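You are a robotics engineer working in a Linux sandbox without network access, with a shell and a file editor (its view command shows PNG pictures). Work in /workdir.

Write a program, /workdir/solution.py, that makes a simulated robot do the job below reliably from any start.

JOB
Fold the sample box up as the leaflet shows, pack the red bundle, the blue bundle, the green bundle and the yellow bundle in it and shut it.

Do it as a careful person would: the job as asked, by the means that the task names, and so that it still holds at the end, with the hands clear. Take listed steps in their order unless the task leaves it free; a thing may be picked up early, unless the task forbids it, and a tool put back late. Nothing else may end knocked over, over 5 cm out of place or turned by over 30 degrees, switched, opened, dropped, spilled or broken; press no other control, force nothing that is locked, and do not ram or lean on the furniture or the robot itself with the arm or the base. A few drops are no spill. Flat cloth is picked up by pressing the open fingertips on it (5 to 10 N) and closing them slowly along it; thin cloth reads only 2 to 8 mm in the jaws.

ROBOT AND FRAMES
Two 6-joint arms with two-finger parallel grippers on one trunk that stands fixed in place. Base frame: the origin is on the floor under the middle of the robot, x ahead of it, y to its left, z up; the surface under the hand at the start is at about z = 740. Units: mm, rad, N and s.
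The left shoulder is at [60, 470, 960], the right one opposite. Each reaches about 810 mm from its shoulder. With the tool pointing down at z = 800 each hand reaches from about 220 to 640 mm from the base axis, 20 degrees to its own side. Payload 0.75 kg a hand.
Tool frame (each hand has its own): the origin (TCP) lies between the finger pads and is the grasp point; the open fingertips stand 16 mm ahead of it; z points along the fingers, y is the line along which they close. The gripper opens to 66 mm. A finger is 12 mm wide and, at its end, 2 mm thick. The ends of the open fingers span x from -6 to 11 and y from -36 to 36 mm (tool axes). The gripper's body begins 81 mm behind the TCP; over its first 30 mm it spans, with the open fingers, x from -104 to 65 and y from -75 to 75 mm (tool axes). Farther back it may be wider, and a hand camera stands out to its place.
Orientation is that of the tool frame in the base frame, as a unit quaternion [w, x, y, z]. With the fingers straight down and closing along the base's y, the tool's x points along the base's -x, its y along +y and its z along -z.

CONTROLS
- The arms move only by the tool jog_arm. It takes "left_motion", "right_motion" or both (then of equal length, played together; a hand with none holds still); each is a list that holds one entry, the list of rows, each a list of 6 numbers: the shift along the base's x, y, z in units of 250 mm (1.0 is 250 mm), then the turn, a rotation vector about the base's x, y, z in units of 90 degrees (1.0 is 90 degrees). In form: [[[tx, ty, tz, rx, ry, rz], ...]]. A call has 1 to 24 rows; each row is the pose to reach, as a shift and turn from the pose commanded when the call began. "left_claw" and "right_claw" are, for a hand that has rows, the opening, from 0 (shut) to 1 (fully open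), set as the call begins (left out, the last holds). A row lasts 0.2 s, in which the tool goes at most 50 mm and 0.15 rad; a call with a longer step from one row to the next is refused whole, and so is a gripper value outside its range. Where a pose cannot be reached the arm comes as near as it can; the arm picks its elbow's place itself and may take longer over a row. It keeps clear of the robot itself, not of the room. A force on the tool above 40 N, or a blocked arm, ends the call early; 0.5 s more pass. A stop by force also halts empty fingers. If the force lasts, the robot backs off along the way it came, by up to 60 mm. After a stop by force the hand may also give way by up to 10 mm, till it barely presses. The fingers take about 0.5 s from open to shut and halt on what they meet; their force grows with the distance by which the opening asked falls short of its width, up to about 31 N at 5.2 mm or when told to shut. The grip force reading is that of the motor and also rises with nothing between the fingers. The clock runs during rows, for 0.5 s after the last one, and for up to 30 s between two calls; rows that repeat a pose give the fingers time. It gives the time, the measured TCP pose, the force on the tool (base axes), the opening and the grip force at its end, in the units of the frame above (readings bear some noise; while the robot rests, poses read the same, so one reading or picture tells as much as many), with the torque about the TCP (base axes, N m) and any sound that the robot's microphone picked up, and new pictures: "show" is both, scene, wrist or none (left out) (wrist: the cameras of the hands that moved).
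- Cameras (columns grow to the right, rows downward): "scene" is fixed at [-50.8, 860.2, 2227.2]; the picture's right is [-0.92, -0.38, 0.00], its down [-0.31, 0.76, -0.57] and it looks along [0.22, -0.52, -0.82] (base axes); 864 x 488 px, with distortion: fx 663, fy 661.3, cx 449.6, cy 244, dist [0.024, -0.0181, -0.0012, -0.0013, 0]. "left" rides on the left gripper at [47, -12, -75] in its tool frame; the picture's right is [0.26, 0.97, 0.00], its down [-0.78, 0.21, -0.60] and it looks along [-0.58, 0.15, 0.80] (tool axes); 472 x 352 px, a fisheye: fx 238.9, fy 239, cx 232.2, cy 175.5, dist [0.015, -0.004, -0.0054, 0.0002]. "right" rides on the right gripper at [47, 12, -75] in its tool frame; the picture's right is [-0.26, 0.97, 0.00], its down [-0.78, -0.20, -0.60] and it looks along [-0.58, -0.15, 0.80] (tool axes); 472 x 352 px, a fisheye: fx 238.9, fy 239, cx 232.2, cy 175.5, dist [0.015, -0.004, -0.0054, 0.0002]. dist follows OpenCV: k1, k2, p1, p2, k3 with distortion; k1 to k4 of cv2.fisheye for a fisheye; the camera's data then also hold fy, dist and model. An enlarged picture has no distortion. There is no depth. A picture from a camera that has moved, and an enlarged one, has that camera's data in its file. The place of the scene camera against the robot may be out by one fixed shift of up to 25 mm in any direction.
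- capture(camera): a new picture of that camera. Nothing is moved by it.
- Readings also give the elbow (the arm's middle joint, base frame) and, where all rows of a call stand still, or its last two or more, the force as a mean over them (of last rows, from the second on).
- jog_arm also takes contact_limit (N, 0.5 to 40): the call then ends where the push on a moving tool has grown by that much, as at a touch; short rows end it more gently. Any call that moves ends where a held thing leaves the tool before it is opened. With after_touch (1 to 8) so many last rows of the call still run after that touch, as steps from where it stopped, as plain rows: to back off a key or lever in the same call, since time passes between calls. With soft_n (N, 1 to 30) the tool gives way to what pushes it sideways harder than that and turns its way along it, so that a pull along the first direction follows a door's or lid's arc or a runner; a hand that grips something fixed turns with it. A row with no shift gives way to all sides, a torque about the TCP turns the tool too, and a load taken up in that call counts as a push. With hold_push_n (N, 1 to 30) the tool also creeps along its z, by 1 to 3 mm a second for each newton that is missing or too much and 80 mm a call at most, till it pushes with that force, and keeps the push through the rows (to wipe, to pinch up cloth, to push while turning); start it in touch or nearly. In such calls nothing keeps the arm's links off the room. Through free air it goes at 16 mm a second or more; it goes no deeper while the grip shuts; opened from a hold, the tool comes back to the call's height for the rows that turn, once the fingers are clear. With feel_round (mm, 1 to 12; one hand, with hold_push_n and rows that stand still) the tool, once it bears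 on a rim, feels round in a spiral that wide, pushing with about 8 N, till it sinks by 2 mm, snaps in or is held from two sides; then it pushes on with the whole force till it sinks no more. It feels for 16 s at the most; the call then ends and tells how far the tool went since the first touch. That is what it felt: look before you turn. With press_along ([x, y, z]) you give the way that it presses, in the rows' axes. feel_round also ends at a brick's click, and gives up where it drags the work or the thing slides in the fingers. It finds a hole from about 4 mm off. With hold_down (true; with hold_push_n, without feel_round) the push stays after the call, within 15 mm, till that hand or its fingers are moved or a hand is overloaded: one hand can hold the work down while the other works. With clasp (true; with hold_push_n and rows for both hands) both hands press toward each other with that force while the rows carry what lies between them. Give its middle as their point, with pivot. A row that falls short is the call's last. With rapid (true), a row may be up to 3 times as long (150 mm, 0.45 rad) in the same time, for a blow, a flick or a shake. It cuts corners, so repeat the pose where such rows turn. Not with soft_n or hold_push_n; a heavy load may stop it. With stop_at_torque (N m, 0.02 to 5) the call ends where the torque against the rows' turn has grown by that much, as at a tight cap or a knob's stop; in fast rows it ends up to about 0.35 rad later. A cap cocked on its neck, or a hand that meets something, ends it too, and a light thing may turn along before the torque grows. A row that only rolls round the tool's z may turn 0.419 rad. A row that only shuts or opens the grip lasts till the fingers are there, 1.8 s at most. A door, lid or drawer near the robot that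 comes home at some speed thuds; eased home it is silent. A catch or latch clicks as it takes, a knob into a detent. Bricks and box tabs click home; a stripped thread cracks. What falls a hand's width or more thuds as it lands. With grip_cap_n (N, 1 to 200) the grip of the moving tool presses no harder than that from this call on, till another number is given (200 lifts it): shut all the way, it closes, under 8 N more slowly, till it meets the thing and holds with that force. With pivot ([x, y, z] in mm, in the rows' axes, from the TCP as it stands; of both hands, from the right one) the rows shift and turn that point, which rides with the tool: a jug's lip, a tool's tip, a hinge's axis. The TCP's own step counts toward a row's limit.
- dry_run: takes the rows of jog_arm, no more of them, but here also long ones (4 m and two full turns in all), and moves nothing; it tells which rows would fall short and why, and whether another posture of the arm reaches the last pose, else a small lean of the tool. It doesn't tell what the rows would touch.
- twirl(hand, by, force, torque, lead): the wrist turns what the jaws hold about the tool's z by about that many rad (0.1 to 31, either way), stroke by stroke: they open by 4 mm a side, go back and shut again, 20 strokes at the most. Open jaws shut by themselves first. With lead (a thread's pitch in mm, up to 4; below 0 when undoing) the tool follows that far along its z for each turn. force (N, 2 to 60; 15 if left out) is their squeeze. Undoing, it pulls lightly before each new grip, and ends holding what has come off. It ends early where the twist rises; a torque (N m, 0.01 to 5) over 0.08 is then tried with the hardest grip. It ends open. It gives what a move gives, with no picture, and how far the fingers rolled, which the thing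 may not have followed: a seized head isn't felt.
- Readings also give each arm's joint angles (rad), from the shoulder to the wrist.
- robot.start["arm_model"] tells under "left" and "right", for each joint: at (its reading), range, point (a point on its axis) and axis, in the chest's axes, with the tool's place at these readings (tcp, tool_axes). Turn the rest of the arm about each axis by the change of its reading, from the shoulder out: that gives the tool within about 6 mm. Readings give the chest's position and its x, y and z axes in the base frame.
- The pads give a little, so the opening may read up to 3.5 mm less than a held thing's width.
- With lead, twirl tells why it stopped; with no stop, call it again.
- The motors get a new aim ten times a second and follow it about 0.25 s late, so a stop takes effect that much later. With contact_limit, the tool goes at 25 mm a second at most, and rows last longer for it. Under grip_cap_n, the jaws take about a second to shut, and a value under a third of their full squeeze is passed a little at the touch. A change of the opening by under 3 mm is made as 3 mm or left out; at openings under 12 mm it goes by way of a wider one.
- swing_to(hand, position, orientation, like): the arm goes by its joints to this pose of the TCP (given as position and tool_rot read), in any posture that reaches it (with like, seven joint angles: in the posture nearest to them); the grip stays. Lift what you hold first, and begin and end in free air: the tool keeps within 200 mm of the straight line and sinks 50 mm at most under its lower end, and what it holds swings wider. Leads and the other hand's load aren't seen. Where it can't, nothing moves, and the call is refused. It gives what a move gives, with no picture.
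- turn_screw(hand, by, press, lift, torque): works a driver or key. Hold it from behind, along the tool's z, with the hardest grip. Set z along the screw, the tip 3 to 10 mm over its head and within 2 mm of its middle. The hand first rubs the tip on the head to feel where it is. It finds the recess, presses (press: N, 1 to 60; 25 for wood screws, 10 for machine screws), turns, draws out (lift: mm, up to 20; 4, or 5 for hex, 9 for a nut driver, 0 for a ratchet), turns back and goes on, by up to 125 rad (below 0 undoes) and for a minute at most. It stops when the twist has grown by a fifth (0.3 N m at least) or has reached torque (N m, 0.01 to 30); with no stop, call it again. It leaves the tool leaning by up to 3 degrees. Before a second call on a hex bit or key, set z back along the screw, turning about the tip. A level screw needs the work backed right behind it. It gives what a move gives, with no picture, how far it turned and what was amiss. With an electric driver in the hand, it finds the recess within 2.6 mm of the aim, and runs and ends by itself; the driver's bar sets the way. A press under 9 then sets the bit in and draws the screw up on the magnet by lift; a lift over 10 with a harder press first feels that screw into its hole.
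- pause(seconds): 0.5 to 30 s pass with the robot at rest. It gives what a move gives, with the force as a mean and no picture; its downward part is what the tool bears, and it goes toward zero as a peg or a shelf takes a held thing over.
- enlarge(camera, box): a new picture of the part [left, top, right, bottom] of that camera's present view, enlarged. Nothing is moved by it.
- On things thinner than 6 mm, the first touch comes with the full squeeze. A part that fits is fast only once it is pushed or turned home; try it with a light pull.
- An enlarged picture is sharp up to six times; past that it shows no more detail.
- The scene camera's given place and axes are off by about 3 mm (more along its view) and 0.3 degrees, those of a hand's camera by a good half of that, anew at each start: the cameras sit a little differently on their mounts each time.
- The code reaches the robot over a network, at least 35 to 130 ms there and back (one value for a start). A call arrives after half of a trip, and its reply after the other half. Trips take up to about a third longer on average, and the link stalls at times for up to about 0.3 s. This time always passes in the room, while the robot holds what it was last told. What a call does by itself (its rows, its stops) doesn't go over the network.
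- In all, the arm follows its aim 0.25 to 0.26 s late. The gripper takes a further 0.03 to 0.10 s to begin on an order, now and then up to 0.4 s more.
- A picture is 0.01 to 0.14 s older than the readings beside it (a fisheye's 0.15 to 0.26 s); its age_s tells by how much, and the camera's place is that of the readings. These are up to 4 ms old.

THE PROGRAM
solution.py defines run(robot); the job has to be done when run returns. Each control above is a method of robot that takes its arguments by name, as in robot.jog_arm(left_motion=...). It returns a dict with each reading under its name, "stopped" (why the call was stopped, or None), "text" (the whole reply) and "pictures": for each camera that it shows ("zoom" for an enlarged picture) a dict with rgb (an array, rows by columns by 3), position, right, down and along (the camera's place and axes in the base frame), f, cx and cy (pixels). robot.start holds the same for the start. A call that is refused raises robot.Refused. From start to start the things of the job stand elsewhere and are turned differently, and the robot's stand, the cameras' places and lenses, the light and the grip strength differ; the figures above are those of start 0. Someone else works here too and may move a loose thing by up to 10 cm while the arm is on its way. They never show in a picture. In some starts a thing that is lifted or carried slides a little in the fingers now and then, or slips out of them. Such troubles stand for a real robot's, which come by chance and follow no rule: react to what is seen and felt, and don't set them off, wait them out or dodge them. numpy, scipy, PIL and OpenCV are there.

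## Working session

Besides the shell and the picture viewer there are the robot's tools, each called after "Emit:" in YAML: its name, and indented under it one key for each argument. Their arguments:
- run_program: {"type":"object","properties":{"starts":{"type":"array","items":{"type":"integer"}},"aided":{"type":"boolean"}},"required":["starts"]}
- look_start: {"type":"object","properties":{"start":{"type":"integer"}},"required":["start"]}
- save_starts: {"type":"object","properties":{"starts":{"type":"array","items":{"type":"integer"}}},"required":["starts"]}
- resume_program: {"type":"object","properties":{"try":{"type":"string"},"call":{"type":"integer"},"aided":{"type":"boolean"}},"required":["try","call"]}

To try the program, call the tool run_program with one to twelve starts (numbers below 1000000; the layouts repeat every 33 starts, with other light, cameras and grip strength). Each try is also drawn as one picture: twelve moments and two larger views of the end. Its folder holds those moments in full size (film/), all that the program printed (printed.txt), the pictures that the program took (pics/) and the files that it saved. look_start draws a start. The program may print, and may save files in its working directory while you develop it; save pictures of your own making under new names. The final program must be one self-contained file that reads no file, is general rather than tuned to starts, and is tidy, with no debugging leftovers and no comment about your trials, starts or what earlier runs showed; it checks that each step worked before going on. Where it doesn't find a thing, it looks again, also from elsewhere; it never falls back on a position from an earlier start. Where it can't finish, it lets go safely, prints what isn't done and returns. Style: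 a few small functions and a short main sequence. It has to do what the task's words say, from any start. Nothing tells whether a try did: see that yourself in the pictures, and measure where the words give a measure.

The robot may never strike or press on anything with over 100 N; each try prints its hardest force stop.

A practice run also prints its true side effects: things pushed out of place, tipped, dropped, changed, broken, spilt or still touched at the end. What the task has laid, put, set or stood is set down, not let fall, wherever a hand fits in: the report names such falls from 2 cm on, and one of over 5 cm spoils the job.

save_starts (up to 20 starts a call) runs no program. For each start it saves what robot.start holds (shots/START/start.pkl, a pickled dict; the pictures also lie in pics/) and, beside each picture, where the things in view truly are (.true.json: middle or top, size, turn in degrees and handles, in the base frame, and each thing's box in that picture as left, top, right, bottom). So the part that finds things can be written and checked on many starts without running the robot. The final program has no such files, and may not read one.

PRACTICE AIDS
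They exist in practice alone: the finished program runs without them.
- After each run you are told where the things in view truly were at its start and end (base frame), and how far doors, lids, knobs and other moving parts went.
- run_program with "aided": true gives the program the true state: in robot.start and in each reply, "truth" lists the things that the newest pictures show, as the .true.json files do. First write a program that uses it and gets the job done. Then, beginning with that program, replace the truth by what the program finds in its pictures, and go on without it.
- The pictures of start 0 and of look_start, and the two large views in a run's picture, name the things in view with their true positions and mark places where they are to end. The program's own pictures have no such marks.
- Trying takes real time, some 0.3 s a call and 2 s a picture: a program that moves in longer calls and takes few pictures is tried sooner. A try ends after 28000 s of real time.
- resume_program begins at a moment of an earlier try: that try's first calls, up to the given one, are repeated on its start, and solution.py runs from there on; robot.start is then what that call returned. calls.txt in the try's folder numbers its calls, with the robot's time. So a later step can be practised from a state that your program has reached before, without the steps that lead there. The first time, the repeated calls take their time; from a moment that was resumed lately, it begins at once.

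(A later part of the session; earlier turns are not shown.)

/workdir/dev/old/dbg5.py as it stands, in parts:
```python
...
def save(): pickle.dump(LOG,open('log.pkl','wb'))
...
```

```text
truly, at the start (base frame, mm): sample box middle [385.0, 66.0, 741.0], turned 149.0 degrees; bundle middle [358.0, 404.0, 752.0], turned 30.0 degrees; sample box inside top [384.0, 64.0, 743.0], turned 149.0 degrees; bundle middle [676.0, 306.0, 752.0], turned 46.0 degrees; bundle middle [361.0, -326.0, 752.0], turned 84.0 degrees; bundle middle [487.0, -446.0, 752.0], turned -49.0 degrees; sample box lid middle [268.0, -129.0, 741.0], turned to 0.0 degrees (shut 90.0, open 0.0); sample box left lid wing middle [361.0, -189.0, 741.0], turned to 0.0 degrees (shut 90.0, open 0.0); sample box back wall middle [325.0, -34.0, 741.0], turned to -0.0 degrees (shut 90.0, open 0.0); sample box left back ear middle [429.0, -96.0, 741.0], turned to 0.0 degrees (shut 90.0, open 0.0); sample box lid flap middle [213.0, -220.0, 741.0], turned to 0.0 degrees (shut 90.0, open 0.0); sample box right lid wing middle [171.0, -75.0, 741.0], turned to 0.0 degrees (shut 90.0, open 0.0); sample box right side middle [281.0, 128.0, 741.0], turned to 0.0 degrees (shut 90.0, open 0.0); sample box right back ear middle [221.0, 29.0, 741.0], turned to 0.0 degrees (shut 90.0, open 0.0); sample box right front ear middle [341.0, 229.0, 741.0], turned to -0.0 degrees (shut 90.0, open 0.0); sample box left side middle [489.0, 4.0, 741.0], turned to 0.0 degrees (shut 90.0, open 0.0)
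truly, at the end (base frame, mm): sample box wall top middle [391.0, 111.0, 791.0], turned to 89.8 degrees (shut 90.0, open 0.0); sample box lid flap middle [391.0, 103.0, 770.0], turned to 87.0 degrees (shut 90.0, open 0.0); sample box front wall middle [391.0, 114.0, 766.0], turned to 89.4 degrees (shut 90.0, open 0.0); sample box inner wall middle [391.0, 107.0, 766.0], turned to 89.3 degrees (shut 90.0, open 0.0); sample box back wall middle [391.0, -70.0, 766.0], turned to 87.4 degrees (shut 90.0, open 0.0); sample box lid middle [391.0, 15.0, 790.0], turned to 92.6 degrees (shut 90.0, open 0.0); sample box right lid wing middle [299.0, 19.0, 771.0], turned to 89.4 degrees (shut 90.0, open 0.0); sample box right side middle [295.0, 23.0, 766.0], turned to 89.9 degrees (shut 90.0, open 0.0); sample box left side middle [488.0, 23.0, 766.0], turned to 90.1 degrees (shut 90.0, open 0.0); leaflet middle [758.0, -69.0, 873.0], turned -83.0 degrees
truly, parts that move: sample box lid turns from 90 (shut) to 0 (open) degrees: 0 at the start, -0.8 to 92.6 on the way, 92.6 at the end; sample box left lid wing turns from 90 (shut) to 0 (open) degrees: 0 at the start, 0 to 164.1 on the way, 94.9 at the end; sample box back wall turns from 90 (shut) to 0 (open) degrees: -0 at the start, -0 to 90.5 on the way, 87.4 at the end; sample box left back ear turns from 90 (shut) to 0 (open) degrees: 0 at the start, -75.4 to 154.7 on the way, 89.4 at the end; sample box lid flap turns from 90 (shut) to 0 (open) degrees: 0 at the start, 0 to 110.9 on the way, 87 at the end; sample box right lid wing turns from 90 (shut) to 0 (open) degrees: 0 at the start, 0 to 157.1 on the way, 89.4 at the end; sample box right side turns from 90 (shut) to 0 (open) degrees: 0 at the start, 0 to 154.2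 on the way, 89.9 at the end; sample box right back ear turns from 90 (shut) to 0 (open) degrees: 0 at the start, -56.8 to 164.7 on the way, 89.7 at the end
Trouble in trying to start the creases: stopped in row 2 (right hand): the force on the tool passed its limit at 41 N (the readings are from after the stop); the commanded pose is now the measured one
Trouble in trying to start the creases: stopped in row 3 (left hand): the held thing left the tool; the commanded pose is now the measured one
The box is folded, packed and shut.

start 1015: the program ran to its end; ended at 986 s after 448 calls; force stops 0; side effects: none; picture: runs/071_start1015/film.png
truly, at the start (base frame, mm): sample box middle [453.0, 109.0, 741.0], turned -176.0 degrees; bundle middle [413.0, 412.0, 752.0], turned -179.0 degrees; sample box inside top [453.0, 107.0, 743.0], turned -176.0 degrees; bundle middle [560.0, 478.0, 752.0], turned -29.0 degrees; bundle middle [342.0, -288.0, 752.0], turned -107.0 degrees; bundle middle [735.0, -295.0, 752.0], turned 83.0 degrees; sample box inner wall middle [440.0, 280.0, 741.0], turned to 0.0 degrees (shut 90.0, open 0.0); sample box right back ear middle [341.0, -16.0, 741.0], turned to 0.0 degrees (shut 90.0, open 0.0); sample box wall top middle [442.0, 252.0, 741.0], turned to -0.0 degrees (shut 90.0, open 0.0); sample box right lid wing middle [360.0, -130.0, 741.0], turned to 0.0 degrees (shut 90.0, open 0.0); sample box front wall middle [444.0, 224.0, 741.0], turned to -0.0 degrees (shut 90.0, open 0.0); sample box back wall middle [462.0, -7.0, 741.0], turned to -0.0 degrees (shut 90.0, open 0.0); sample box left front ear middle [565.0, 235.0, 741.0], turned to -0.0 degrees (shut 90.0, open 0.0); sample box lid middle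 [471.0, -118.0, 741.0], turned to 0.0 degrees (shut 90.0, open 0.0); sample box right front ear middle [323.0, 216.0, 741.0], turned to -0.0 degrees (shut 90.0, open 0.0); sample box right side middle [332.0, 99.0, 741.0], turned to 0.0 degrees (shut 90.0, open 0.0)
truly, at the end (base frame, mm): sample box wall top middle [399.0, 113.0, 791.0], turned to 89.5 degrees (shut 90.0, open 0.0); sample box lid flap middle [399.0, 104.0, 770.0], turned to 87.1 degrees (shut 90.0, open 0.0); sample box front wall middle [399.0, 116.0, 766.0], turned to 89.4 degrees (shut 90.0, open 0.0); sample box inner wall middle [399.0, 109.0, 766.0], turned to 89.7 degrees (shut 90.0, open 0.0); sample box back wall middle [400.0, -69.0, 766.0], turned to 87.6 degrees (shut 90.0, open 0.0); sample box lid middle [400.0, 17.0, 790.0], turned to 92.6 degrees (shut 90.0, open 0.0); sample box right lid wing middle [307.0, 19.0, 771.0], turned to 89.1 degrees (shut 90.0, open 0.0); sample box right side middle [303.0, 23.0, 766.0], turned to 89.9 degrees (shut 90.0, open 0.0); sample box left side middle [496.0, 25.0, 766.0], turned to 90.0 degrees (shut 90.0, open 0.0)
truly, parts that move: sample box inner wall turns from 90 (shut) to 0 (open) degrees: 0 at the start, 0 to 109.1 on the way, 89.7 at the end; sample box right back ear turns from 90 (shut) to 0 (open) degrees: 0 at the start, -47.4 to 164.2 on the way, 90.7 at the end; sample box wall top turns from 90 (shut) to 0 (open) degrees: -0 at the start, -0.2 to 97.6 on the way, 89.5 at the end; sample box right lid wing turns from 90 (shut) to 0 (open) degrees: 0 at the start, 0 to 159.1 on the way, 89.1 at the end; sample box front wall turns from 90 (shut) to 0 (open) degrees: -0 at the start, -0.1 to 90.5 on the way, 89.4 at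 the end; sample box back wall turns from 90 (shut) to 0 (open) degrees: -0 at the start, -0 to 90.6 on the way, 87.6 at the end; sample box left front ear turns from 90 (shut) to 0 (open) degrees: -0 at the start, -73.1 to 150.2 on the way, 89.6 at the end; sample box lid turns from 90 (shut) to 0 (open) degrees: 0 at the start, -0.8 to 92.6 on the way, 92.6 at the end
The box is folded, packed and shut.

start 1016: the program ran to its end; ended at 1008 s after 466 calls; force stops 0; side effects: none; picture: runs/071_start1016/film.png
truly, at the start (base frame, mm): sample box middle [428.0, 68.0, 741.0], turned 159.0 degrees; bundle middle [380.0, 432.0, 752.0], turned 104.0 degrees; sample box inside top [427.0, 67.0, 743.0], turned 159.0 degrees; bundle middle [563.0, 348.0, 752.0], turned 173.0 degrees; bundle middle [443.0, -382.0, 752.0], turned -5.0 degrees; bundle middle [506.0, -268.0, 752.0], turned -55.0 degrees; sample box right front ear middle [358.0, 221.0, 741.0], turned to -0.0 degrees (shut 90.0, open 0.0); sample box right side middle [315.0, 112.0, 741.0], turned to 0.0 degrees (shut 90.0, open 0.0); sample box front wall middle [470.0, 177.0, 741.0], turned to -0.0 degrees (shut 90.0, open 0.0); sample box wall top middle [480.0, 203.0, 741.0], turned to -0.0 degrees (shut 90.0, open 0.0); sample box inner wall middle [490.0, 228.0, 741.0], turned to -0.0 degrees (shut 90.0, open 0.0); sample box lid middle [346.0, -144.0, 741.0], turned to -0.0 degrees (shut 90.0, open 0.0); sample box back wall middle [386.0, -40.0, 741.0], turned to -0.0 degrees (shut 90.0, open 0.0); sample box right lid wing middle [241.0, -107.0, 741.0], turned to 0.0 degrees (shut 90.0, open 0.0); sample box right back ear middle [273.0, 4.0, 741.0], turned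 to 0.0 degrees (shut 90.0, open 0.0); sample box left lid wing middle [448.0, -187.0, 741.0], turned to 0.0 degrees (shut 90.0, open 0.0)
truly, at the end (base frame, mm): sample box middle [395.0, 18.0, 741.0], turned -179.0 degrees; sample box wall top middle [393.0, 107.0, 791.0], turned to 89.8 degrees (shut 90.0, open 0.0); sample box lid flap middle [393.0, 99.0, 770.0], turned to 87.4 degrees (shut 90.0, open 0.0); sample box front wall middle [393.0, 110.0, 766.0], turned to 89.4 degrees (shut 90.0, open 0.0); sample box back wall middle [396.0, -74.0, 766.0], turned to 87.8 degrees (shut 90.0, open 0.0); sample box inner wall middle [393.0, 103.0, 766.0], turned to 89.4 degrees (shut 90.0, open 0.0); sample box lid middle [395.0, 12.0, 790.0], turned to 92.3 degrees (shut 90.0, open 0.0); sample box right lid wing middle [302.0, 13.0, 771.0], turned to 89.2 degrees (shut 90.0, open 0.0); sample box right side middle [298.0, 17.0, 766.0], turned to 89.9 degrees (shut 90.0, open 0.0); sample box left side middle [491.0, 20.0, 766.0], turned to 90.0 degrees (shut 90.0, open 0.0)
truly, parts that move: sample box right front ear turns from 90 (shut) to 0 (open) degrees: -0 at the start, -56.8 to 152.2 on the way, 89.6 at the end; sample box right side turns from 90 (shut) to 0 (open) degrees: 0 at the start, 0 to 154.3 on the way, 89.9 at the end; sample box front wall turns from 90 (shut) to 0 (open) degrees: -0 at the start, -0.1 to 90.5 on the way, 89.4 at the end; sample box wall top turns from 90 (shut) to 0 (open) degrees: -0 at the start, -0.1 to 97.2 on the way, 89.8 at the end; sample box inner wall turns from 90 (shut) to 0 (open) degrees: -0 at the start, -0 to 110 on the way, 89.4 at the end; sample box lid turns from 90 (shut) to 0 (open) degrees: -0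 at the start, -0.8 to 92.3 on the way, 92.3 at the end; sample box back wall turns from 90 (shut) to 0 (open) degrees: -0 at the start, -0.1 to 90.6 on the way, 87.8 at the end; sample box right lid wing turns from 90 (shut) to 0 (open) degrees: 0 at the start, 0 to 158.4 on the way, 89.2 at the end
The box is folded, packed and shut.

start 1017: the program ran to its end; ended at 1060 s after 486 calls; force stops 1, the hardest at 40 N; side effects: none; picture: runs/071_start1017/film.png
truly, at the start (base frame, mm): sample box middle [340.0, 50.0, 741.0], turned 148.0 degrees; bundle middle [283.0, 355.0, 752.0], turned 78.0 degrees; sample box inside top [339.0, 49.0, 743.0], turned 148.0 degrees; bundle middle [450.0, 348.0, 752.0], turned -40.0 degrees; bundle middle [324.0, -416.0, 752.0], turned 85.0 degrees; bundle middle [500.0, -326.0, 752.0], turned -46.0 degrees; sample box left back ear middle [383.0, -112.0, 741.0], turned to 0.0 degrees (shut 90.0, open 0.0); sample box left lid wing middle [314.0, -204.0, 741.0], turned to 0.0 degrees (shut 90.0, open 0.0); sample box back wall middle [279.0, -49.0, 741.0], turned to -0.0 degrees (shut 90.0, open 0.0); sample box lid middle [221.0, -144.0, 741.0], turned to 0.0 degrees (shut 90.0, open 0.0); sample box left side middle [444.0, -13.0, 741.0], turned to 0.0 degrees (shut 90.0, open 0.0); sample box right front ear middle [299.0, 214.0, 741.0], turned to -0.0 degrees (shut 90.0, open 0.0); sample box lid flap middle [166.0, -234.0, 741.0], turned to 0.0 degrees (shut 90.0, open 0.0); sample box right side middle [237.0, 114.0, 741.0], turned to 0.0 degrees (shut 90.0, open 0.0); sample box front wall middle [401.0, 149.0, 741.0], turned to -0.0 degrees (shut 90.0, open 0.0); sample box wall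 top middle [416.0, 173.0, 741.0], turned to -0.0 degrees (shut 90.0, open 0.0)
truly, at the end (base frame, mm): sample box wall top middle [393.0, 111.0, 791.0], turned to 88.7 degrees (shut 90.0, open 0.0); sample box lid flap middle [393.0, 102.0, 770.0], turned to 87.2 degrees (shut 90.0, open 0.0); sample box front wall middle [393.0, 114.0, 766.0], turned to 89.4 degrees (shut 90.0, open 0.0); sample box inner wall middle [393.0, 107.0, 767.0], turned to 90.4 degrees (shut 90.0, open 0.0); sample box back wall middle [392.0, -70.0, 766.0], turned to 87.6 degrees (shut 90.0, open 0.0); sample box lid middle [392.0, 15.0, 790.0], turned to 92.4 degrees (shut 90.0, open 0.0); sample box right lid wing middle [300.0, 19.0, 771.0], turned to 89.2 degrees (shut 90.0, open 0.0); sample box right side middle [296.0, 23.0, 766.0], turned to 91.0 degrees (shut 90.0, open 0.0); sample box left side middle [489.0, 21.0, 766.0], turned to 90.0 degrees (shut 90.0, open 0.0); leaflet middle [704.0, -90.0, 873.0], turned -93.0 degrees
truly, parts that move: sample box left back ear turns from 90 (shut) to 0 (open) degrees: 0 at the start, -75.4 to 155.1 on the way, 89.4 at the end; sample box left lid wing turns from 90 (shut) to 0 (open) degrees: 0 at the start, 0 to 166.7 on the way, 97 at the end; sample box back wall turns from 90 (shut) to 0 (open) degrees: -0 at the start, -0 to 90.7 on the way, 87.6 at the end; sample box lid turns from 90 (shut) to 0 (open) degrees: 0 at the start, -0.8 to 92.4 on the way, 92.4 at the end; sample box left side turns from 90 (shut) to 0 (open) degrees: 0 at the start, 0 to 160 on the way, 90 at the end; sample box right front ear turns from 90 (shut) to 0 (open) degrees: -0 at the start, -70.1 to 151.9 on the way, 89.6 at the end; sample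 box lid flap turns from 90 (shut) to 0 (open) degrees: 0 at the start, 0 to 111.4 on the way, 87.2 at the end; sample box right side turns from 90 (shut) to 0 (open) degrees: 0 at the start, 0 to 158.3 on the way, 91 at the end
Trouble in trying to start the creases: stopped in row 3 (left hand): the force on the tool passed its limit at 40 N (the readings are from after the stop); the commanded pose is now the measured one
The box is folded, packed and shut.

start 1018: the program ran to its end; ended at 979 s after 435 calls; force stops 0; side effects: none; picture: runs/071_start1018/film.png
truly, at the start (base frame, mm): sample box middle [409.0, -71.0, 741.0], turned 31.0 degrees; bundle middle [633.0, 291.0, 752.0], turned 128.0 degrees; sample box inside top [408.0, -69.0, 743.0], turned 31.0 degrees; bundle middle [427.0, 497.0, 752.0], turned 52.0 degrees; bundle middle [392.0, -345.0, 752.0], turned -71.0 degrees; bundle middle [620.0, -361.0, 752.0], turned -169.0 degrees; sample box left side middle [305.0, -133.0, 741.0], turned to 0.0 degrees (shut 90.0, open 0.0); sample box lid middle [293.0, 125.0, 741.0], turned to -0.0 degrees (shut 90.0, open 0.0); sample box left front ear middle [365.0, -234.0, 741.0], turned to -0.0 degrees (shut 90.0, open 0.0); sample box right lid wing middle [387.0, 184.0, 741.0], turned to 0.0 degrees (shut 90.0, open 0.0); sample box left back ear middle [246.0, -33.0, 741.0], turned to 0.0 degrees (shut 90.0, open 0.0); sample box lid flap middle [239.0, 216.0, 741.0], turned to 0.0 degrees (shut 90.0, open 0.0); sample box front wall middle [468.0, -171.0, 741.0], turned to -0.0 degrees (shut 90.0, open 0.0); sample box back wall middle [350.0, 29.0, 741.0], turned to -0.0 degrees (shut 90.0, open 0.0); sample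 box wall top middle [483.0, -195.0, 741.0], turned to -0.0 degrees (shut 90.0, open 0.0); sample box right back ear middle [454.0, 90.0, 741.0], turned to 0.0 degrees (shut 90.0, open 0.0)
truly, at the end (base frame, mm): sample box wall top middle [387.0, -111.0, 791.0], turned to 90.4 degrees (shut 90.0, open 0.0); sample box back wall middle [389.0, 70.0, 766.0], turned to 87.4 degrees (shut 90.0, open 0.0); sample box lid flap middle [387.0, -102.0, 770.0], turned to 87.0 degrees (shut 90.0, open 0.0); sample box front wall middle [387.0, -114.0, 766.0], turned to 89.4 degrees (shut 90.0, open 0.0); sample box inner wall middle [387.0, -107.0, 766.0], turned to 88.8 degrees (shut 90.0, open 0.0); sample box lid middle [388.0, -15.0, 790.0], turned to 92.6 degrees (shut 90.0, open 0.0); sample box left lid wing middle [296.0, -17.0, 771.0], turned to 89.5 degrees (shut 90.0, open 0.0); sample box right side middle [484.0, -23.0, 766.0], turned to 90.0 degrees (shut 90.0, open 0.0); sample box left side middle [291.0, -21.0, 766.0], turned to 90.0 degrees (shut 90.0, open 0.0); leaflet middle [782.0, 13.0, 873.0], turned -92.0 degrees
truly, parts that move: sample box left side turns from 90 (shut) to 0 (open) degrees: 0 at the start, 0 to 154.5 on the way, 90 at the end; sample box lid turns from 90 (shut) to 0 (open) degrees: -0 at the start, -0.8 to 92.6 on the way, 92.6 at the end; sample box left front ear turns from 90 (shut) to 0 (open) degrees: -0 at the start, -57.8 to 150.7 on the way, 89.6 at the end; sample box right lid wing turns from 90 (shut) to 0 (open) degrees: 0 at the start, 0 to 165.6 on the way, 96.6 at the end; sample box left back ear turns from 90 (shut) to 0 (open) degrees: 0 at the start, -57.7 to 163.7 on the way, 89.5 at the end; sample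 box lid flap turns from 90 (shut) to 0 (open) degrees: 0 at the start, 0 to 105.8 on the way, 87 at the end; sample box front wall turns from 90 (shut) to 0 (open) degrees: -0 at the start, -0.1 to 90.5 on the way, 89.4 at the end; sample box back wall turns from 90 (shut) to 0 (open) degrees: -0 at the start, -0 to 90.5 on the way, 87.4 at the end
Trouble in trying to start the creases: stopped in row 4 (left hand): the held thing left the tool; the commanded pose is now the measured one
The box is folded, packed and shut.

start 1019: the program ran to its end; ended at 1054 s after 468 calls; force stops 0; side effects: none; picture: runs/071_start1019/film.png
truly, at the start (base frame, mm): sample box middle [388.0, 42.0, 741.0], turned 175.0 degrees; bundle middle [365.0, 311.0, 752.0], turned 124.0 degrees; sample box inside top [388.0, 40.0, 743.0], turned 175.0 degrees; bundle middle [532.0, 305.0, 752.0], turned -94.0 degrees; bundle middle [293.0, -379.0, 752.0], turned 122.0 degrees; bundle middle [426.0, -461.0, 752.0], turned 101.0 degrees; sample box back wall middle [378.0, -74.0, 741.0], turned to -0.0 degrees (shut 90.0, open 0.0); sample box lid middle [368.0, -185.0, 741.0], turned to 0.0 degrees (shut 90.0, open 0.0); sample box right lid wing middle [257.0, -178.0, 741.0], turned to 0.0 degrees (shut 90.0, open 0.0); sample box right back ear middle [258.0, -63.0, 741.0], turned to 0.0 degrees (shut 90.0, open 0.0); sample box left lid wing middle [479.0, -198.0, 741.0], turned to 0.0 degrees (shut 90.0, open 0.0); sample box lid flap middle [359.0, -291.0, 741.0], turned to 0.0 degrees (shut 90.0, open 0.0); sample box left back ear middle [499.0, -84.0, 741.0], turned to 0.0 degrees (shut 90.0, open 0.0); sample box right side middle [268.0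, 53.0, 741.0], turned to 0.0 degrees (shut 90.0, open 0.0); sample box right front ear middle [278.0, 170.0, 741.0], turned to -0.0 degrees (shut 90.0, open 0.0); sample box front wall middle [399.0, 158.0, 741.0], turned to -0.0 degrees (shut 90.0, open 0.0)
truly, at the end (base frame, mm): sample box wall top middle [394.0, 111.0, 791.0], turned to 88.8 degrees (shut 90.0, open 0.0); sample box lid flap middle [394.0, 103.0, 770.0], turned to 87.5 degrees (shut 90.0, open 0.0); sample box front wall middle [394.0, 114.0, 766.0], turned to 89.4 degrees (shut 90.0, open 0.0); sample box inner wall middle [394.0, 107.0, 767.0], turned to 90.4 degrees (shut 90.0, open 0.0); sample box back wall middle [391.0, -70.0, 766.0], turned to 87.8 degrees (shut 90.0, open 0.0); sample box lid middle [393.0, 16.0, 790.0], turned to 92.2 degrees (shut 90.0, open 0.0); sample box right lid wing middle [301.0, 21.0, 771.0], turned to 89.7 degrees (shut 90.0, open 0.0); sample box right side middle [297.0, 24.0, 766.0], turned to 91.5 degrees (shut 90.0, open 0.0); sample box left side middle [489.0, 21.0, 766.0], turned to 90.0 degrees (shut 90.0, open 0.0); leaflet middle [745.0, 23.0, 873.0], turned -93.0 degrees
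truly, parts that move: sample box back wall turns from 90 (shut) to 0 (open) degrees: -0 at the start, -0 to 90.7 on the way, 87.8 at the end; sample box lid turns from 90 (shut) to 0 (open) degrees: 0 at the start, -0.8 to 92.2 on the way, 92.2 at the end; sample box right lid wing turns from 90 (shut) to 0 (open) degrees: 0 at the start, 0 to 157.8 on the way, 89.7 at the end; sample box right back ear turns from 90 (shut) to 0 (open) degrees: 0 at the start, -69.4 to 165.9 on the way, 94.3 at the end; sample box left lid wing turns from 90 (shut) to 0 (open) degrees: 0 at the start, 0 to 163 on the way, 94.7 at the end; sample box lid flap turns from 90 (shut) to 0 (open) degrees: 0 at the start, 0 to 117.5 on the way, 87.5 at the end; sample box left back ear turns from 90 (shut) to 0 (open) degrees: 0 at the start, -69 to 158.9 on the way, 90.9 at the end; sample box right side turns from 90 (shut) to 0 (open) degrees: 0 at the start, 0 to 158 on the way, 91.5 at the end
The box is folded, packed and shut.

start 1020: the program ran to its end; ended at 1052 s after 459 calls; force stops 0; side effects: none; picture: runs/071_start1020/film.png
truly, at the start (base frame, mm): sample box middle [330.0, 2.0, 741.0], turned 179.0 degrees; bundle middle [267.0, 312.0, 752.0], turned 57.0 degrees; sample box inside top [330.0, 0.0, 743.0], turned 179.0 degrees; bundle middle [405.0, 328.0, 752.0], turned 146.0 degrees; bundle middle [306.0, -521.0, 752.0], turned 42.0 degrees; bundle middle [515.0, -380.0, 752.0], turned 104.0 degrees; sample box left lid wing middle [439.0, -230.0, 741.0], turned to 0.0 degrees (shut 90.0, open 0.0); sample box lid middle [328.0, -225.0, 741.0], turned to 0.0 degrees (shut 90.0, open 0.0); sample box lid flap middle [327.0,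 -332.0, 741.0], turned to 0.0 degrees (shut 90.0, open 0.0); sample box left back ear middle [450.0, -115.0, 741.0], turned to 0.0 degrees (shut 90.0, open 0.0); sample box front wall middle [331.0, 118.0, 741.0], turned to -0.0 degrees (shut 90.0, open 0.0); sample box right front ear middle [210.0, 121.0, 741.0], turned to -0.0 degrees (shut 90.0, open 0.0); sample box back wall middle [329.0, -114.0, 741.0], turned to -0.0 degrees (shut 90.0, open 0.0); sample box wall top middle [332.0, 146.0, 741.0], turned to -0.0 degrees (shut 90.0, open 0.0); sample box right side middle [209.0, 3.0, 741.0], turned to 0.0 degrees (shut 90.0, open 0.0); sample box inner wall middle [332.0, 174.0, 741.0], turned to 0.0 degrees (shut 90.0, open 0.0)
truly, at the end (base frame, mm): sample box wall top middle [388.0, 108.0, 791.0], turned to 88.8 degrees (shut 90.0, open 0.0); sample box lid flap middle [388.0, 99.0, 770.0], turned to 87.1 degrees (shut 90.0, open 0.0); sample box front wall middle [389.0, 111.0, 766.0], turned to 89.4 degrees (shut 90.0, open 0.0); sample box inner wall middle [388.0, 104.0, 767.0], turned to 90.3 degrees (shut 90.0, open 0.0); sample box back wall middle [387.0, -74.0, 766.0], turned to 87.6 degrees (shut 90.0, open 0.0); sample box lid middle [388.0, 12.0, 790.0], turned to 92.5 degrees (shut 90.0, open 0.0); sample box right lid wing middle [296.0, 16.0, 771.0], turned to 89.7 degrees (shut 90.0, open 0.0); sample box right side middle [291.0, 20.0, 766.0], turned to 89.9 degrees (shut 90.0, open 0.0); sample box left side middle [484.0, 18.0, 766.0], turned to 90.0 degrees (shut 90.0, open 0.0); leaflet middle [731.0, -144.0, 873.0], turned -96.0 degrees
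truly, parts that move: sample box left lid wing turns from 90 (shut) to 0 (open) degrees: 0 at the start, 0 to 161.9 on the way, 93.7 at the end; sample box lid turns from 90 (shut) to 0 (open) degrees: 0 at the start, -2.7 to 92.5 on the way, 92.5 at the end; sample box lid flap turns from 90 (shut) to 0 (open) degrees: 0 at the start, 0 to 113.6 on the way, 87.1 at the end; sample box left back ear turns from 90 (shut) to 0 (open) degrees: 0 at the start, -73.2 to 159.7 on the way, 90.9 at the end; sample box front wall turns from 90 (shut) to 0 (open) degrees: -0 at the start, -0.1 to 90.5 on the way, 89.4 at the end; sample box right front ear turns from 90 (shut) to 0 (open) degrees: -0 at the start, -57.9 to 151.6 on the way, 89.6 at the end; sample box back wall turns from 90 (shut) to 0 (open) degrees: -0 at the start, -0.1 to 90.6 on the way, 87.6 at the end; sample box wall top turns from 90 (shut) to 0 (open) degrees: -0 at the start, -0 to 97.2 on the way, 88.8 at the end
The box is folded, packed and shut.

start 1021: the program ran to its end; ended at 1030 s after 466 calls; force stops 1, the hardest at 40 N; side effects: none; picture: runs/071_start1021/film.png
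truly, at the start (base frame, mm): sample box middle [351.0, 131.0, 741.0], turned -171.0 degrees; bundle middle [371.0, 448.0, 752.0], turned 124.0 degrees; sample box inside top [351.0, 129.0, 743.0], turned -171.0 degrees; bundle middle [548.0, 362.0, 752.0], turned -114.0 degrees; bundle middle [423.0, -363.0, 752.0], turned -124.0 degrees; bundle middle [313.0, -405.0, 752.0], turned 142.0 degrees; sample box lid middle [386.0, -94.0, 741.0], turned to 0.0 degrees (shut 90.0, open 0.0); sample box right lid wing middle [277.0, -114.0, 741.0], turned to 0.0 degrees (shut 90.0, open 0.0); sample box lid flap middle [403.0, -199.0, 741.0], turned to 0.0 degrees (shut 90.0, open 0.0); sample box back wall middle [369.0, 16.0, 741.0], turned to -0.0 degrees (shut 90.0, open 0.0); sample box right back ear middle [249.0, -2.0, 741.0], turned to 0.0 degrees (shut 90.0, open 0.0); sample box left lid wing middle [496.0, -80.0, 741.0], turned to 0.0 degrees (shut 90.0, open 0.0); sample box front wall middle [333.0, 245.0, 741.0], turned to -0.0 degrees (shut 90.0, open 0.0); sample box wall top middle [329.0, 273.0, 741.0], turned to -0.0 degrees (shut 90.0, open 0.0); sample box inner wall middle [324.0, 300.0, 741.0], turned to 0.0 degrees (shut 90.0, open 0.0); sample box left back ear middle [488.0, 35.0, 741.0], turned to 0.0 degrees (shut 90.0, open 0.0)
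truly, at the end (base frame, mm): sample box wall top middle [382.0, 109.0, 791.0], turned to 88.7 degrees (shut 90.0, open 0.0); sample box lid flap middle [383.0, 101.0, 770.0], turned to 87.1 degrees (shut 90.0, open 0.0); sample box front wall middle [382.0, 112.0, 766.0], turned to 89.4 degrees (shut 90.0, open 0.0); sample box inner wall middle [382.0, 105.0, 767.0], turned to 90.5 degrees (shut 90.0, open 0.0); sample box back wall middle [384.0, -72.0, 766.0], turned to 87.4 degrees (shut 90.0, open 0.0); sample box lid middle [384.0, 13.0, 790.0], turned to 92.6 degrees (shut 90.0, open 0.0); sample box right side middle [287.0, 19.0, 766.0], turned to 90.8 degrees (shut 90.0, open 0.0); sample box left side middle [480.0, 21.0, 766.0], turned to 90.0 degrees (shut 90.0, open 0.0); leaflet middle [712.0, 44.0, 873.0], turned -86.0 degrees
truly, parts that move: sample box lid turns from 90 (shut) to 0 (open) degrees: 0 at the start, -0.9 to 92.6 on the way, 92.6 at the end; sample box right lid wing turns from 90 (shut) to 0 (open) degrees: 0 at the start, 0 to 159.4 on the way, 89.4 at the end; sample box lid flap turns from 90 (shut) to 0 (open) degrees: 0 at the start, 0 to 111.5 on the way, 87.1 at the end; sample box back wall turns from 90 (shut) to 0 (open) degrees: -0 at the start, -0.1 to 90.6 on the way, 87.4 at the end; sample box right back ear turns from 90 (shut) to 0 (open) degrees: 0 at the start, -70.1 to 161.5 on the way, 89.9 at the end; sample box left lid wing turns from 90 (shut) to 0 (open) degrees: 0 at the start, 0 to 161.8 on the way, 93.2 at the end; sample box front wall turns from 90 (shut) to 0 (open) degrees: -0 at the start, -0.1 to 90.5 on the way, 89.4 at the end; sample box wall top turns from 90 (shut) to 0 (open) degrees: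 -0 at the start, -0 to 97.7 on the way, 88.7 at the end
Trouble in trying to start the creases: stopped in row 3 (right hand): the force on the tool passed its limit at 40 N (the readings are from after the stop); the commanded pose is now the measured one
The box is folded, packed and shut.

start 1022: the program ran to its end; ended at 1141 s after 508 calls; force stops 1, the hardest at 40 N; side effects: none; picture: runs/071_start1022/film.png
truly, at the start (base frame, mm): sample box middle [444.0, 177.0, 741.0], turned -166.0 degrees; bundle middle [387.0, 465.0, 752.0], turned -99.0 degrees; sample box inside top [445.0, 175.0, 743.0], turned -166.0 degrees; bundle middle [641.0, 493.0, 752.0], turned -100.0 degrees; bundle middle [482.0, -370.0, 752.0], turned 97.0 degrees; bundle middle [450.0, -252.0, 752.0], turned 46.0 degrees; sample box right lid wing middle [392.0, -74.0, 741.0], turned to 0.0 degrees (shut 90.0, open 0.0); sample box right back ear middle [355.0, 35.0, 741.0], turned to 0.0 degrees (shut 90.0, open 0.0); sample box lid middle [499.0, -44.0, 741.0], turned to 0.0 degrees (shut 90.0, open 0.0); sample box back wall middle [472.0, 64.0, 741.0], turned to -0.0 degrees (shut 90.0, open 0.0); sample box lid flap middle [525.0, -147.0, 741.0], turned to 0.0 degrees (shut 90.0, open 0.0); sample box inner wall middle [402.0, 343.0, 741.0], turned to 0.0 degrees (shut 90.0, open 0.0); sample box right side middle [327.0, 147.0, 741.0], turned to 0.0 degrees (shut 90.0, open 0.0); sample box wall top middle [409.0, 317.0, 741.0], turned to -0.0 degrees (shut 90.0, open 0.0); sample box front wall middle [416.0, 290.0, 741.0], turned to -0.0 degrees (shut 90.0, open 0.0); sample box left front ear middle [533.0, 320.0, 741.0], turned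 to -0.0 degrees (shut 90.0, open 0.0)
truly, at the end (base frame, mm): sample box wall top middle [394.0, 110.0, 791.0], turned to 88.3 degrees (shut 90.0, open 0.0); sample box lid flap middle [394.0, 102.0, 770.0], turned to 87.0 degrees (shut 90.0, open 0.0); sample box front wall middle [394.0, 114.0, 766.0], turned to 89.4 degrees (shut 90.0, open 0.0); sample box inner wall middle [394.0, 107.0, 767.0], turned to 90.8 degrees (shut 90.0, open 0.0); sample box back wall middle [396.0, -71.0, 766.0], turned to 87.4 degrees (shut 90.0, open 0.0); sample box lid middle [395.0, 15.0, 790.0], turned to 92.6 degrees (shut 90.0, open 0.0); sample box right lid wing middle [303.0, 17.0, 771.0], turned to 89.3 degrees (shut 90.0, open 0.0); sample box right side middle [299.0, 21.0, 766.0], turned to 90.1 degrees (shut 90.0, open 0.0); sample box left side middle [492.0, 23.0, 766.0], turned to 90.0 degrees (shut 90.0, open 0.0); leaflet middle [758.0, 8.0, 873.0], turned -101.0 degrees
truly, parts that move: sample box right lid wing turns from 90 (shut) to 0 (open) degrees: 0 at the start, 0 to 159.1 on the way, 89.3 at the end; sample box right back ear turns from 90 (shut) to 0 (open) degrees: 0 at the start, -70 to 159.7 on the way, 89.5 at the end; sample box lid turns from 90 (shut) to 0 (open) degrees: 0 at the start, -0.8 to 92.6 on the way, 92.6 at the end; sample box back wall turns from 90 (shut) to 0 (open) degrees: -0 at the start, -0.1 to 90.5 on the way, 87.4 at the end; sample box lid flap turns from 90 (shut) to 0 (open) degrees: 0 at the start, 0 to 109.6 on the way, 87 at the end; sample box inner wall turns from 90 (shut) to 0 (open) degrees: 0 at the start, 0 to 110.1 on the way, 90.8 at the end; sample box right side turns from 90 (shut) to 0 (open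) degrees: 0 at the start, 0 to 158.2 on the way, 90.1 at the end; sample box wall top turns from 90 (shut) to 0 (open) degrees: -0 at the start, -0.1 to 97.6 on the way, 88.3 at the end
Trouble in trying to click the tabs home: stopped in row 3 (left hand): the force on the tool passed its limit at 40 N (the readings are from after the stop); the commanded pose is now the measured one
The box is folded, packed and shut.
```

```bash
cd /workdir; cmp solution.py src/final.py && echo same; ls runs | tail -15; ls runs/071_start1010; ls runs/071_start1010/film; ls runs/071_start1010/pics | wc -l; ls runs/071_start1010/pics | tail -20; for d in runs/071_*; do echo "== $d"; cat $d/printed.txt | cut -c1-170; done
```

```text
same
069_start44
069_start52
069_start94
071_start1010
071_start1011
071_start1013
071_start1014
071_start1015
071_start1016
071_start1017
071_start1018
071_start1019
071_start1020
071_start1021
071_start1022
calls.txt
film
film.png
pics
printed.txt
solution.py
00_0s.png
01_41s.png
02_86s.png
03_122s.png
04_171s.png
05_238s.png
06_380s.png
07_523s.png
08_682s.png
09_803s.png
10_938s.png
11_1040s.png
338
499_right.json
499_right.png
505_right.json
505_right.png
510_left.json
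510_left.png
510_right.json
510_right.png
511_left.json
511_left.png
511_right.json
511_right.png
538_left.json
538_left.png
538_right.json
538_right.png
539_left.json
539_left.png
539_right.json
539_right.png
== runs/071_start1010
The box is folded, packed and shut.
== runs/071_start1011
The box is folded, packed and shut.
== runs/071_start1013
The box is folded, packed and shut.
== runs/071_start1014
Trouble in trying to start the creases: stopped in row 2 (right hand): the force on the tool passed its limit at 41 N (the readings are from after the stop); the commande
Trouble in trying to start the creases: stopped in row 3 (left hand): the held thing left the tool; the commanded pose is now the measured one
The box is folded, packed and shut.
== runs/071_start1015
The box is folded, packed and shut.
== runs/071_start1016
The box is folded, packed and shut.
== runs/071_start1017
Trouble in trying to start the creases: stopped in row 3 (left hand): the force on the tool passed its limit at 40 N (the readings are from after the stop); the commanded
The box is folded, packed and shut.
== runs/071_start1018
Trouble in trying to start the creases: stopped in row 4 (left hand): the held thing left the tool; the commanded pose is now the measured one
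The box is folded, packed and shut.
== runs/071_start1019
The box is folded, packed and shut.
== runs/071_start1020
The box is folded, packed and shut.
== runs/071_start1021
Trouble in trying to start the creases: stopped in row 3 (right hand): the force on the tool passed its limit at 40 N (the readings are from after the stop); the commande
The box is folded, packed and shut.
== runs/071_start1022
Trouble in trying to click the tabs home: stopped in row 3 (left hand): the force on the tool passed its limit at 40 N (the readings are from after the stop); the command
The box is folded, packed and shut.
```

View /workdir/runs/071_start1018/film.png

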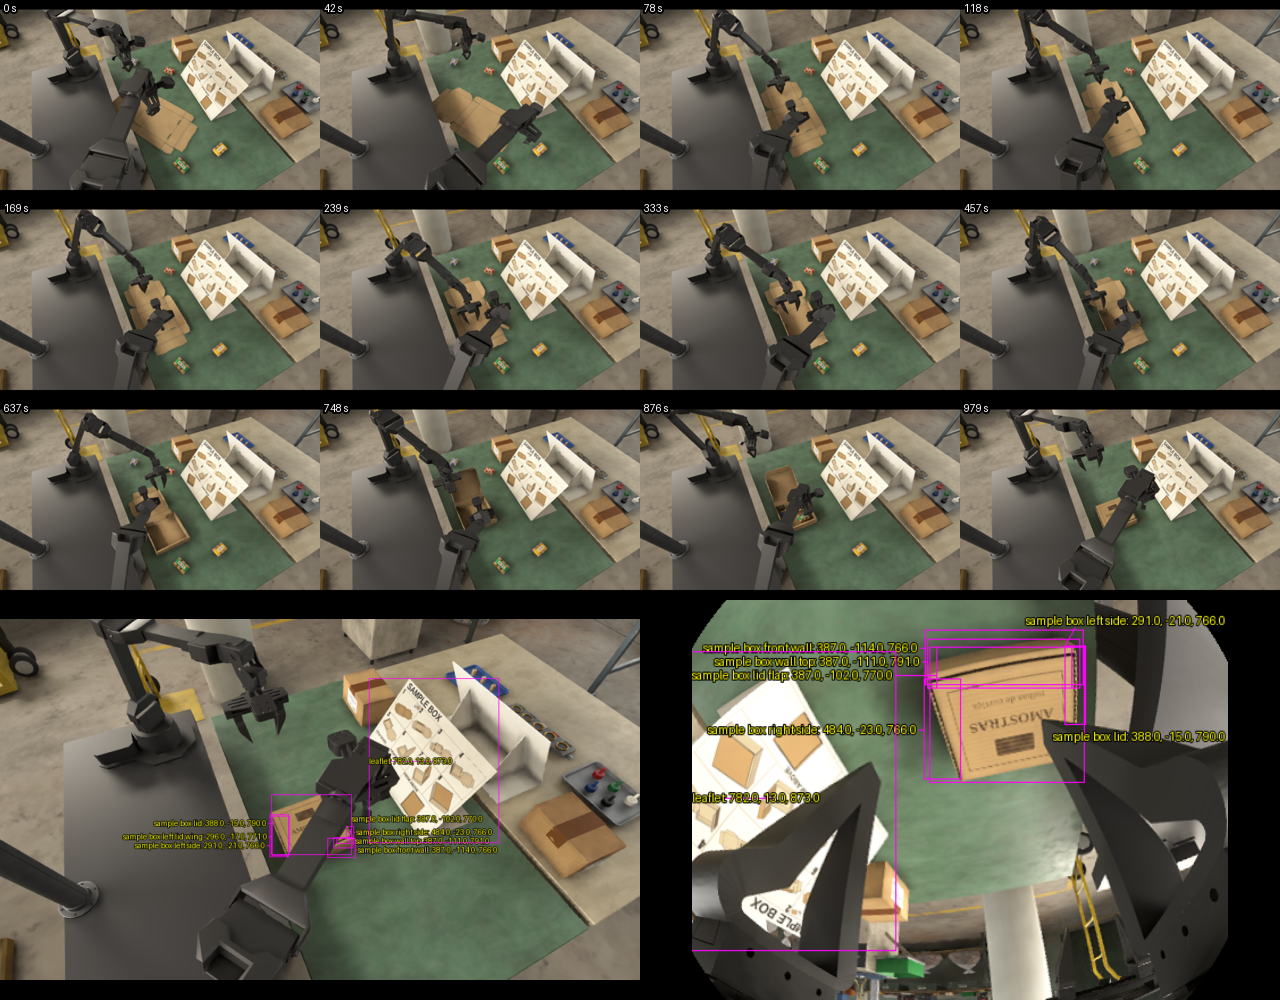

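```bash
cd /workdir; cat > dev/sheet.py <<'E'
import sys,glob,os,re
from PIL import Image, ImageDraw
runs=sorted(glob.glob(f'runs/{sys.argv[1]}_*'))
for part,chunk in enumerate([runs[i:i+4] for i in range(0,len(runs),4)]):
    sheet=Image.new('RGB',(472*4,352*len(chunk)))
    for r,d in enumerate(chunk):
        nums=sorted({int(os.path.basename(p)[:3]) for p in glob.glob(d+'/pics/*_left.png')} & {int(os.path.basename(p)[:3]) for p in glob.glob(d+'/pics/*_right.png')})
        picks=[(nums[-3],'left'),(nums[-3],'right'),(nums[-1],'left'),(nums[-2],'right')]
        for c,(n,s) in enumerate(picks):
            im=Image.open(f'{d}/pics/{n:03d}_{s}.png').convert('RGB')
            ImageDraw.Draw(im).text((5,5),f'{d[5:]} {n} {s}',fill='yellow')
            sheet.paste(im,(472*c,352*r))
    sheet.save(f'/tmp/sheet{part}.png')
E
python3 dev/sheet.py 071; ls /tmp/sheet*.png
```

```text
/tmp/sheet0.png
/tmp/sheet1.png
/tmp/sheet2.png
```

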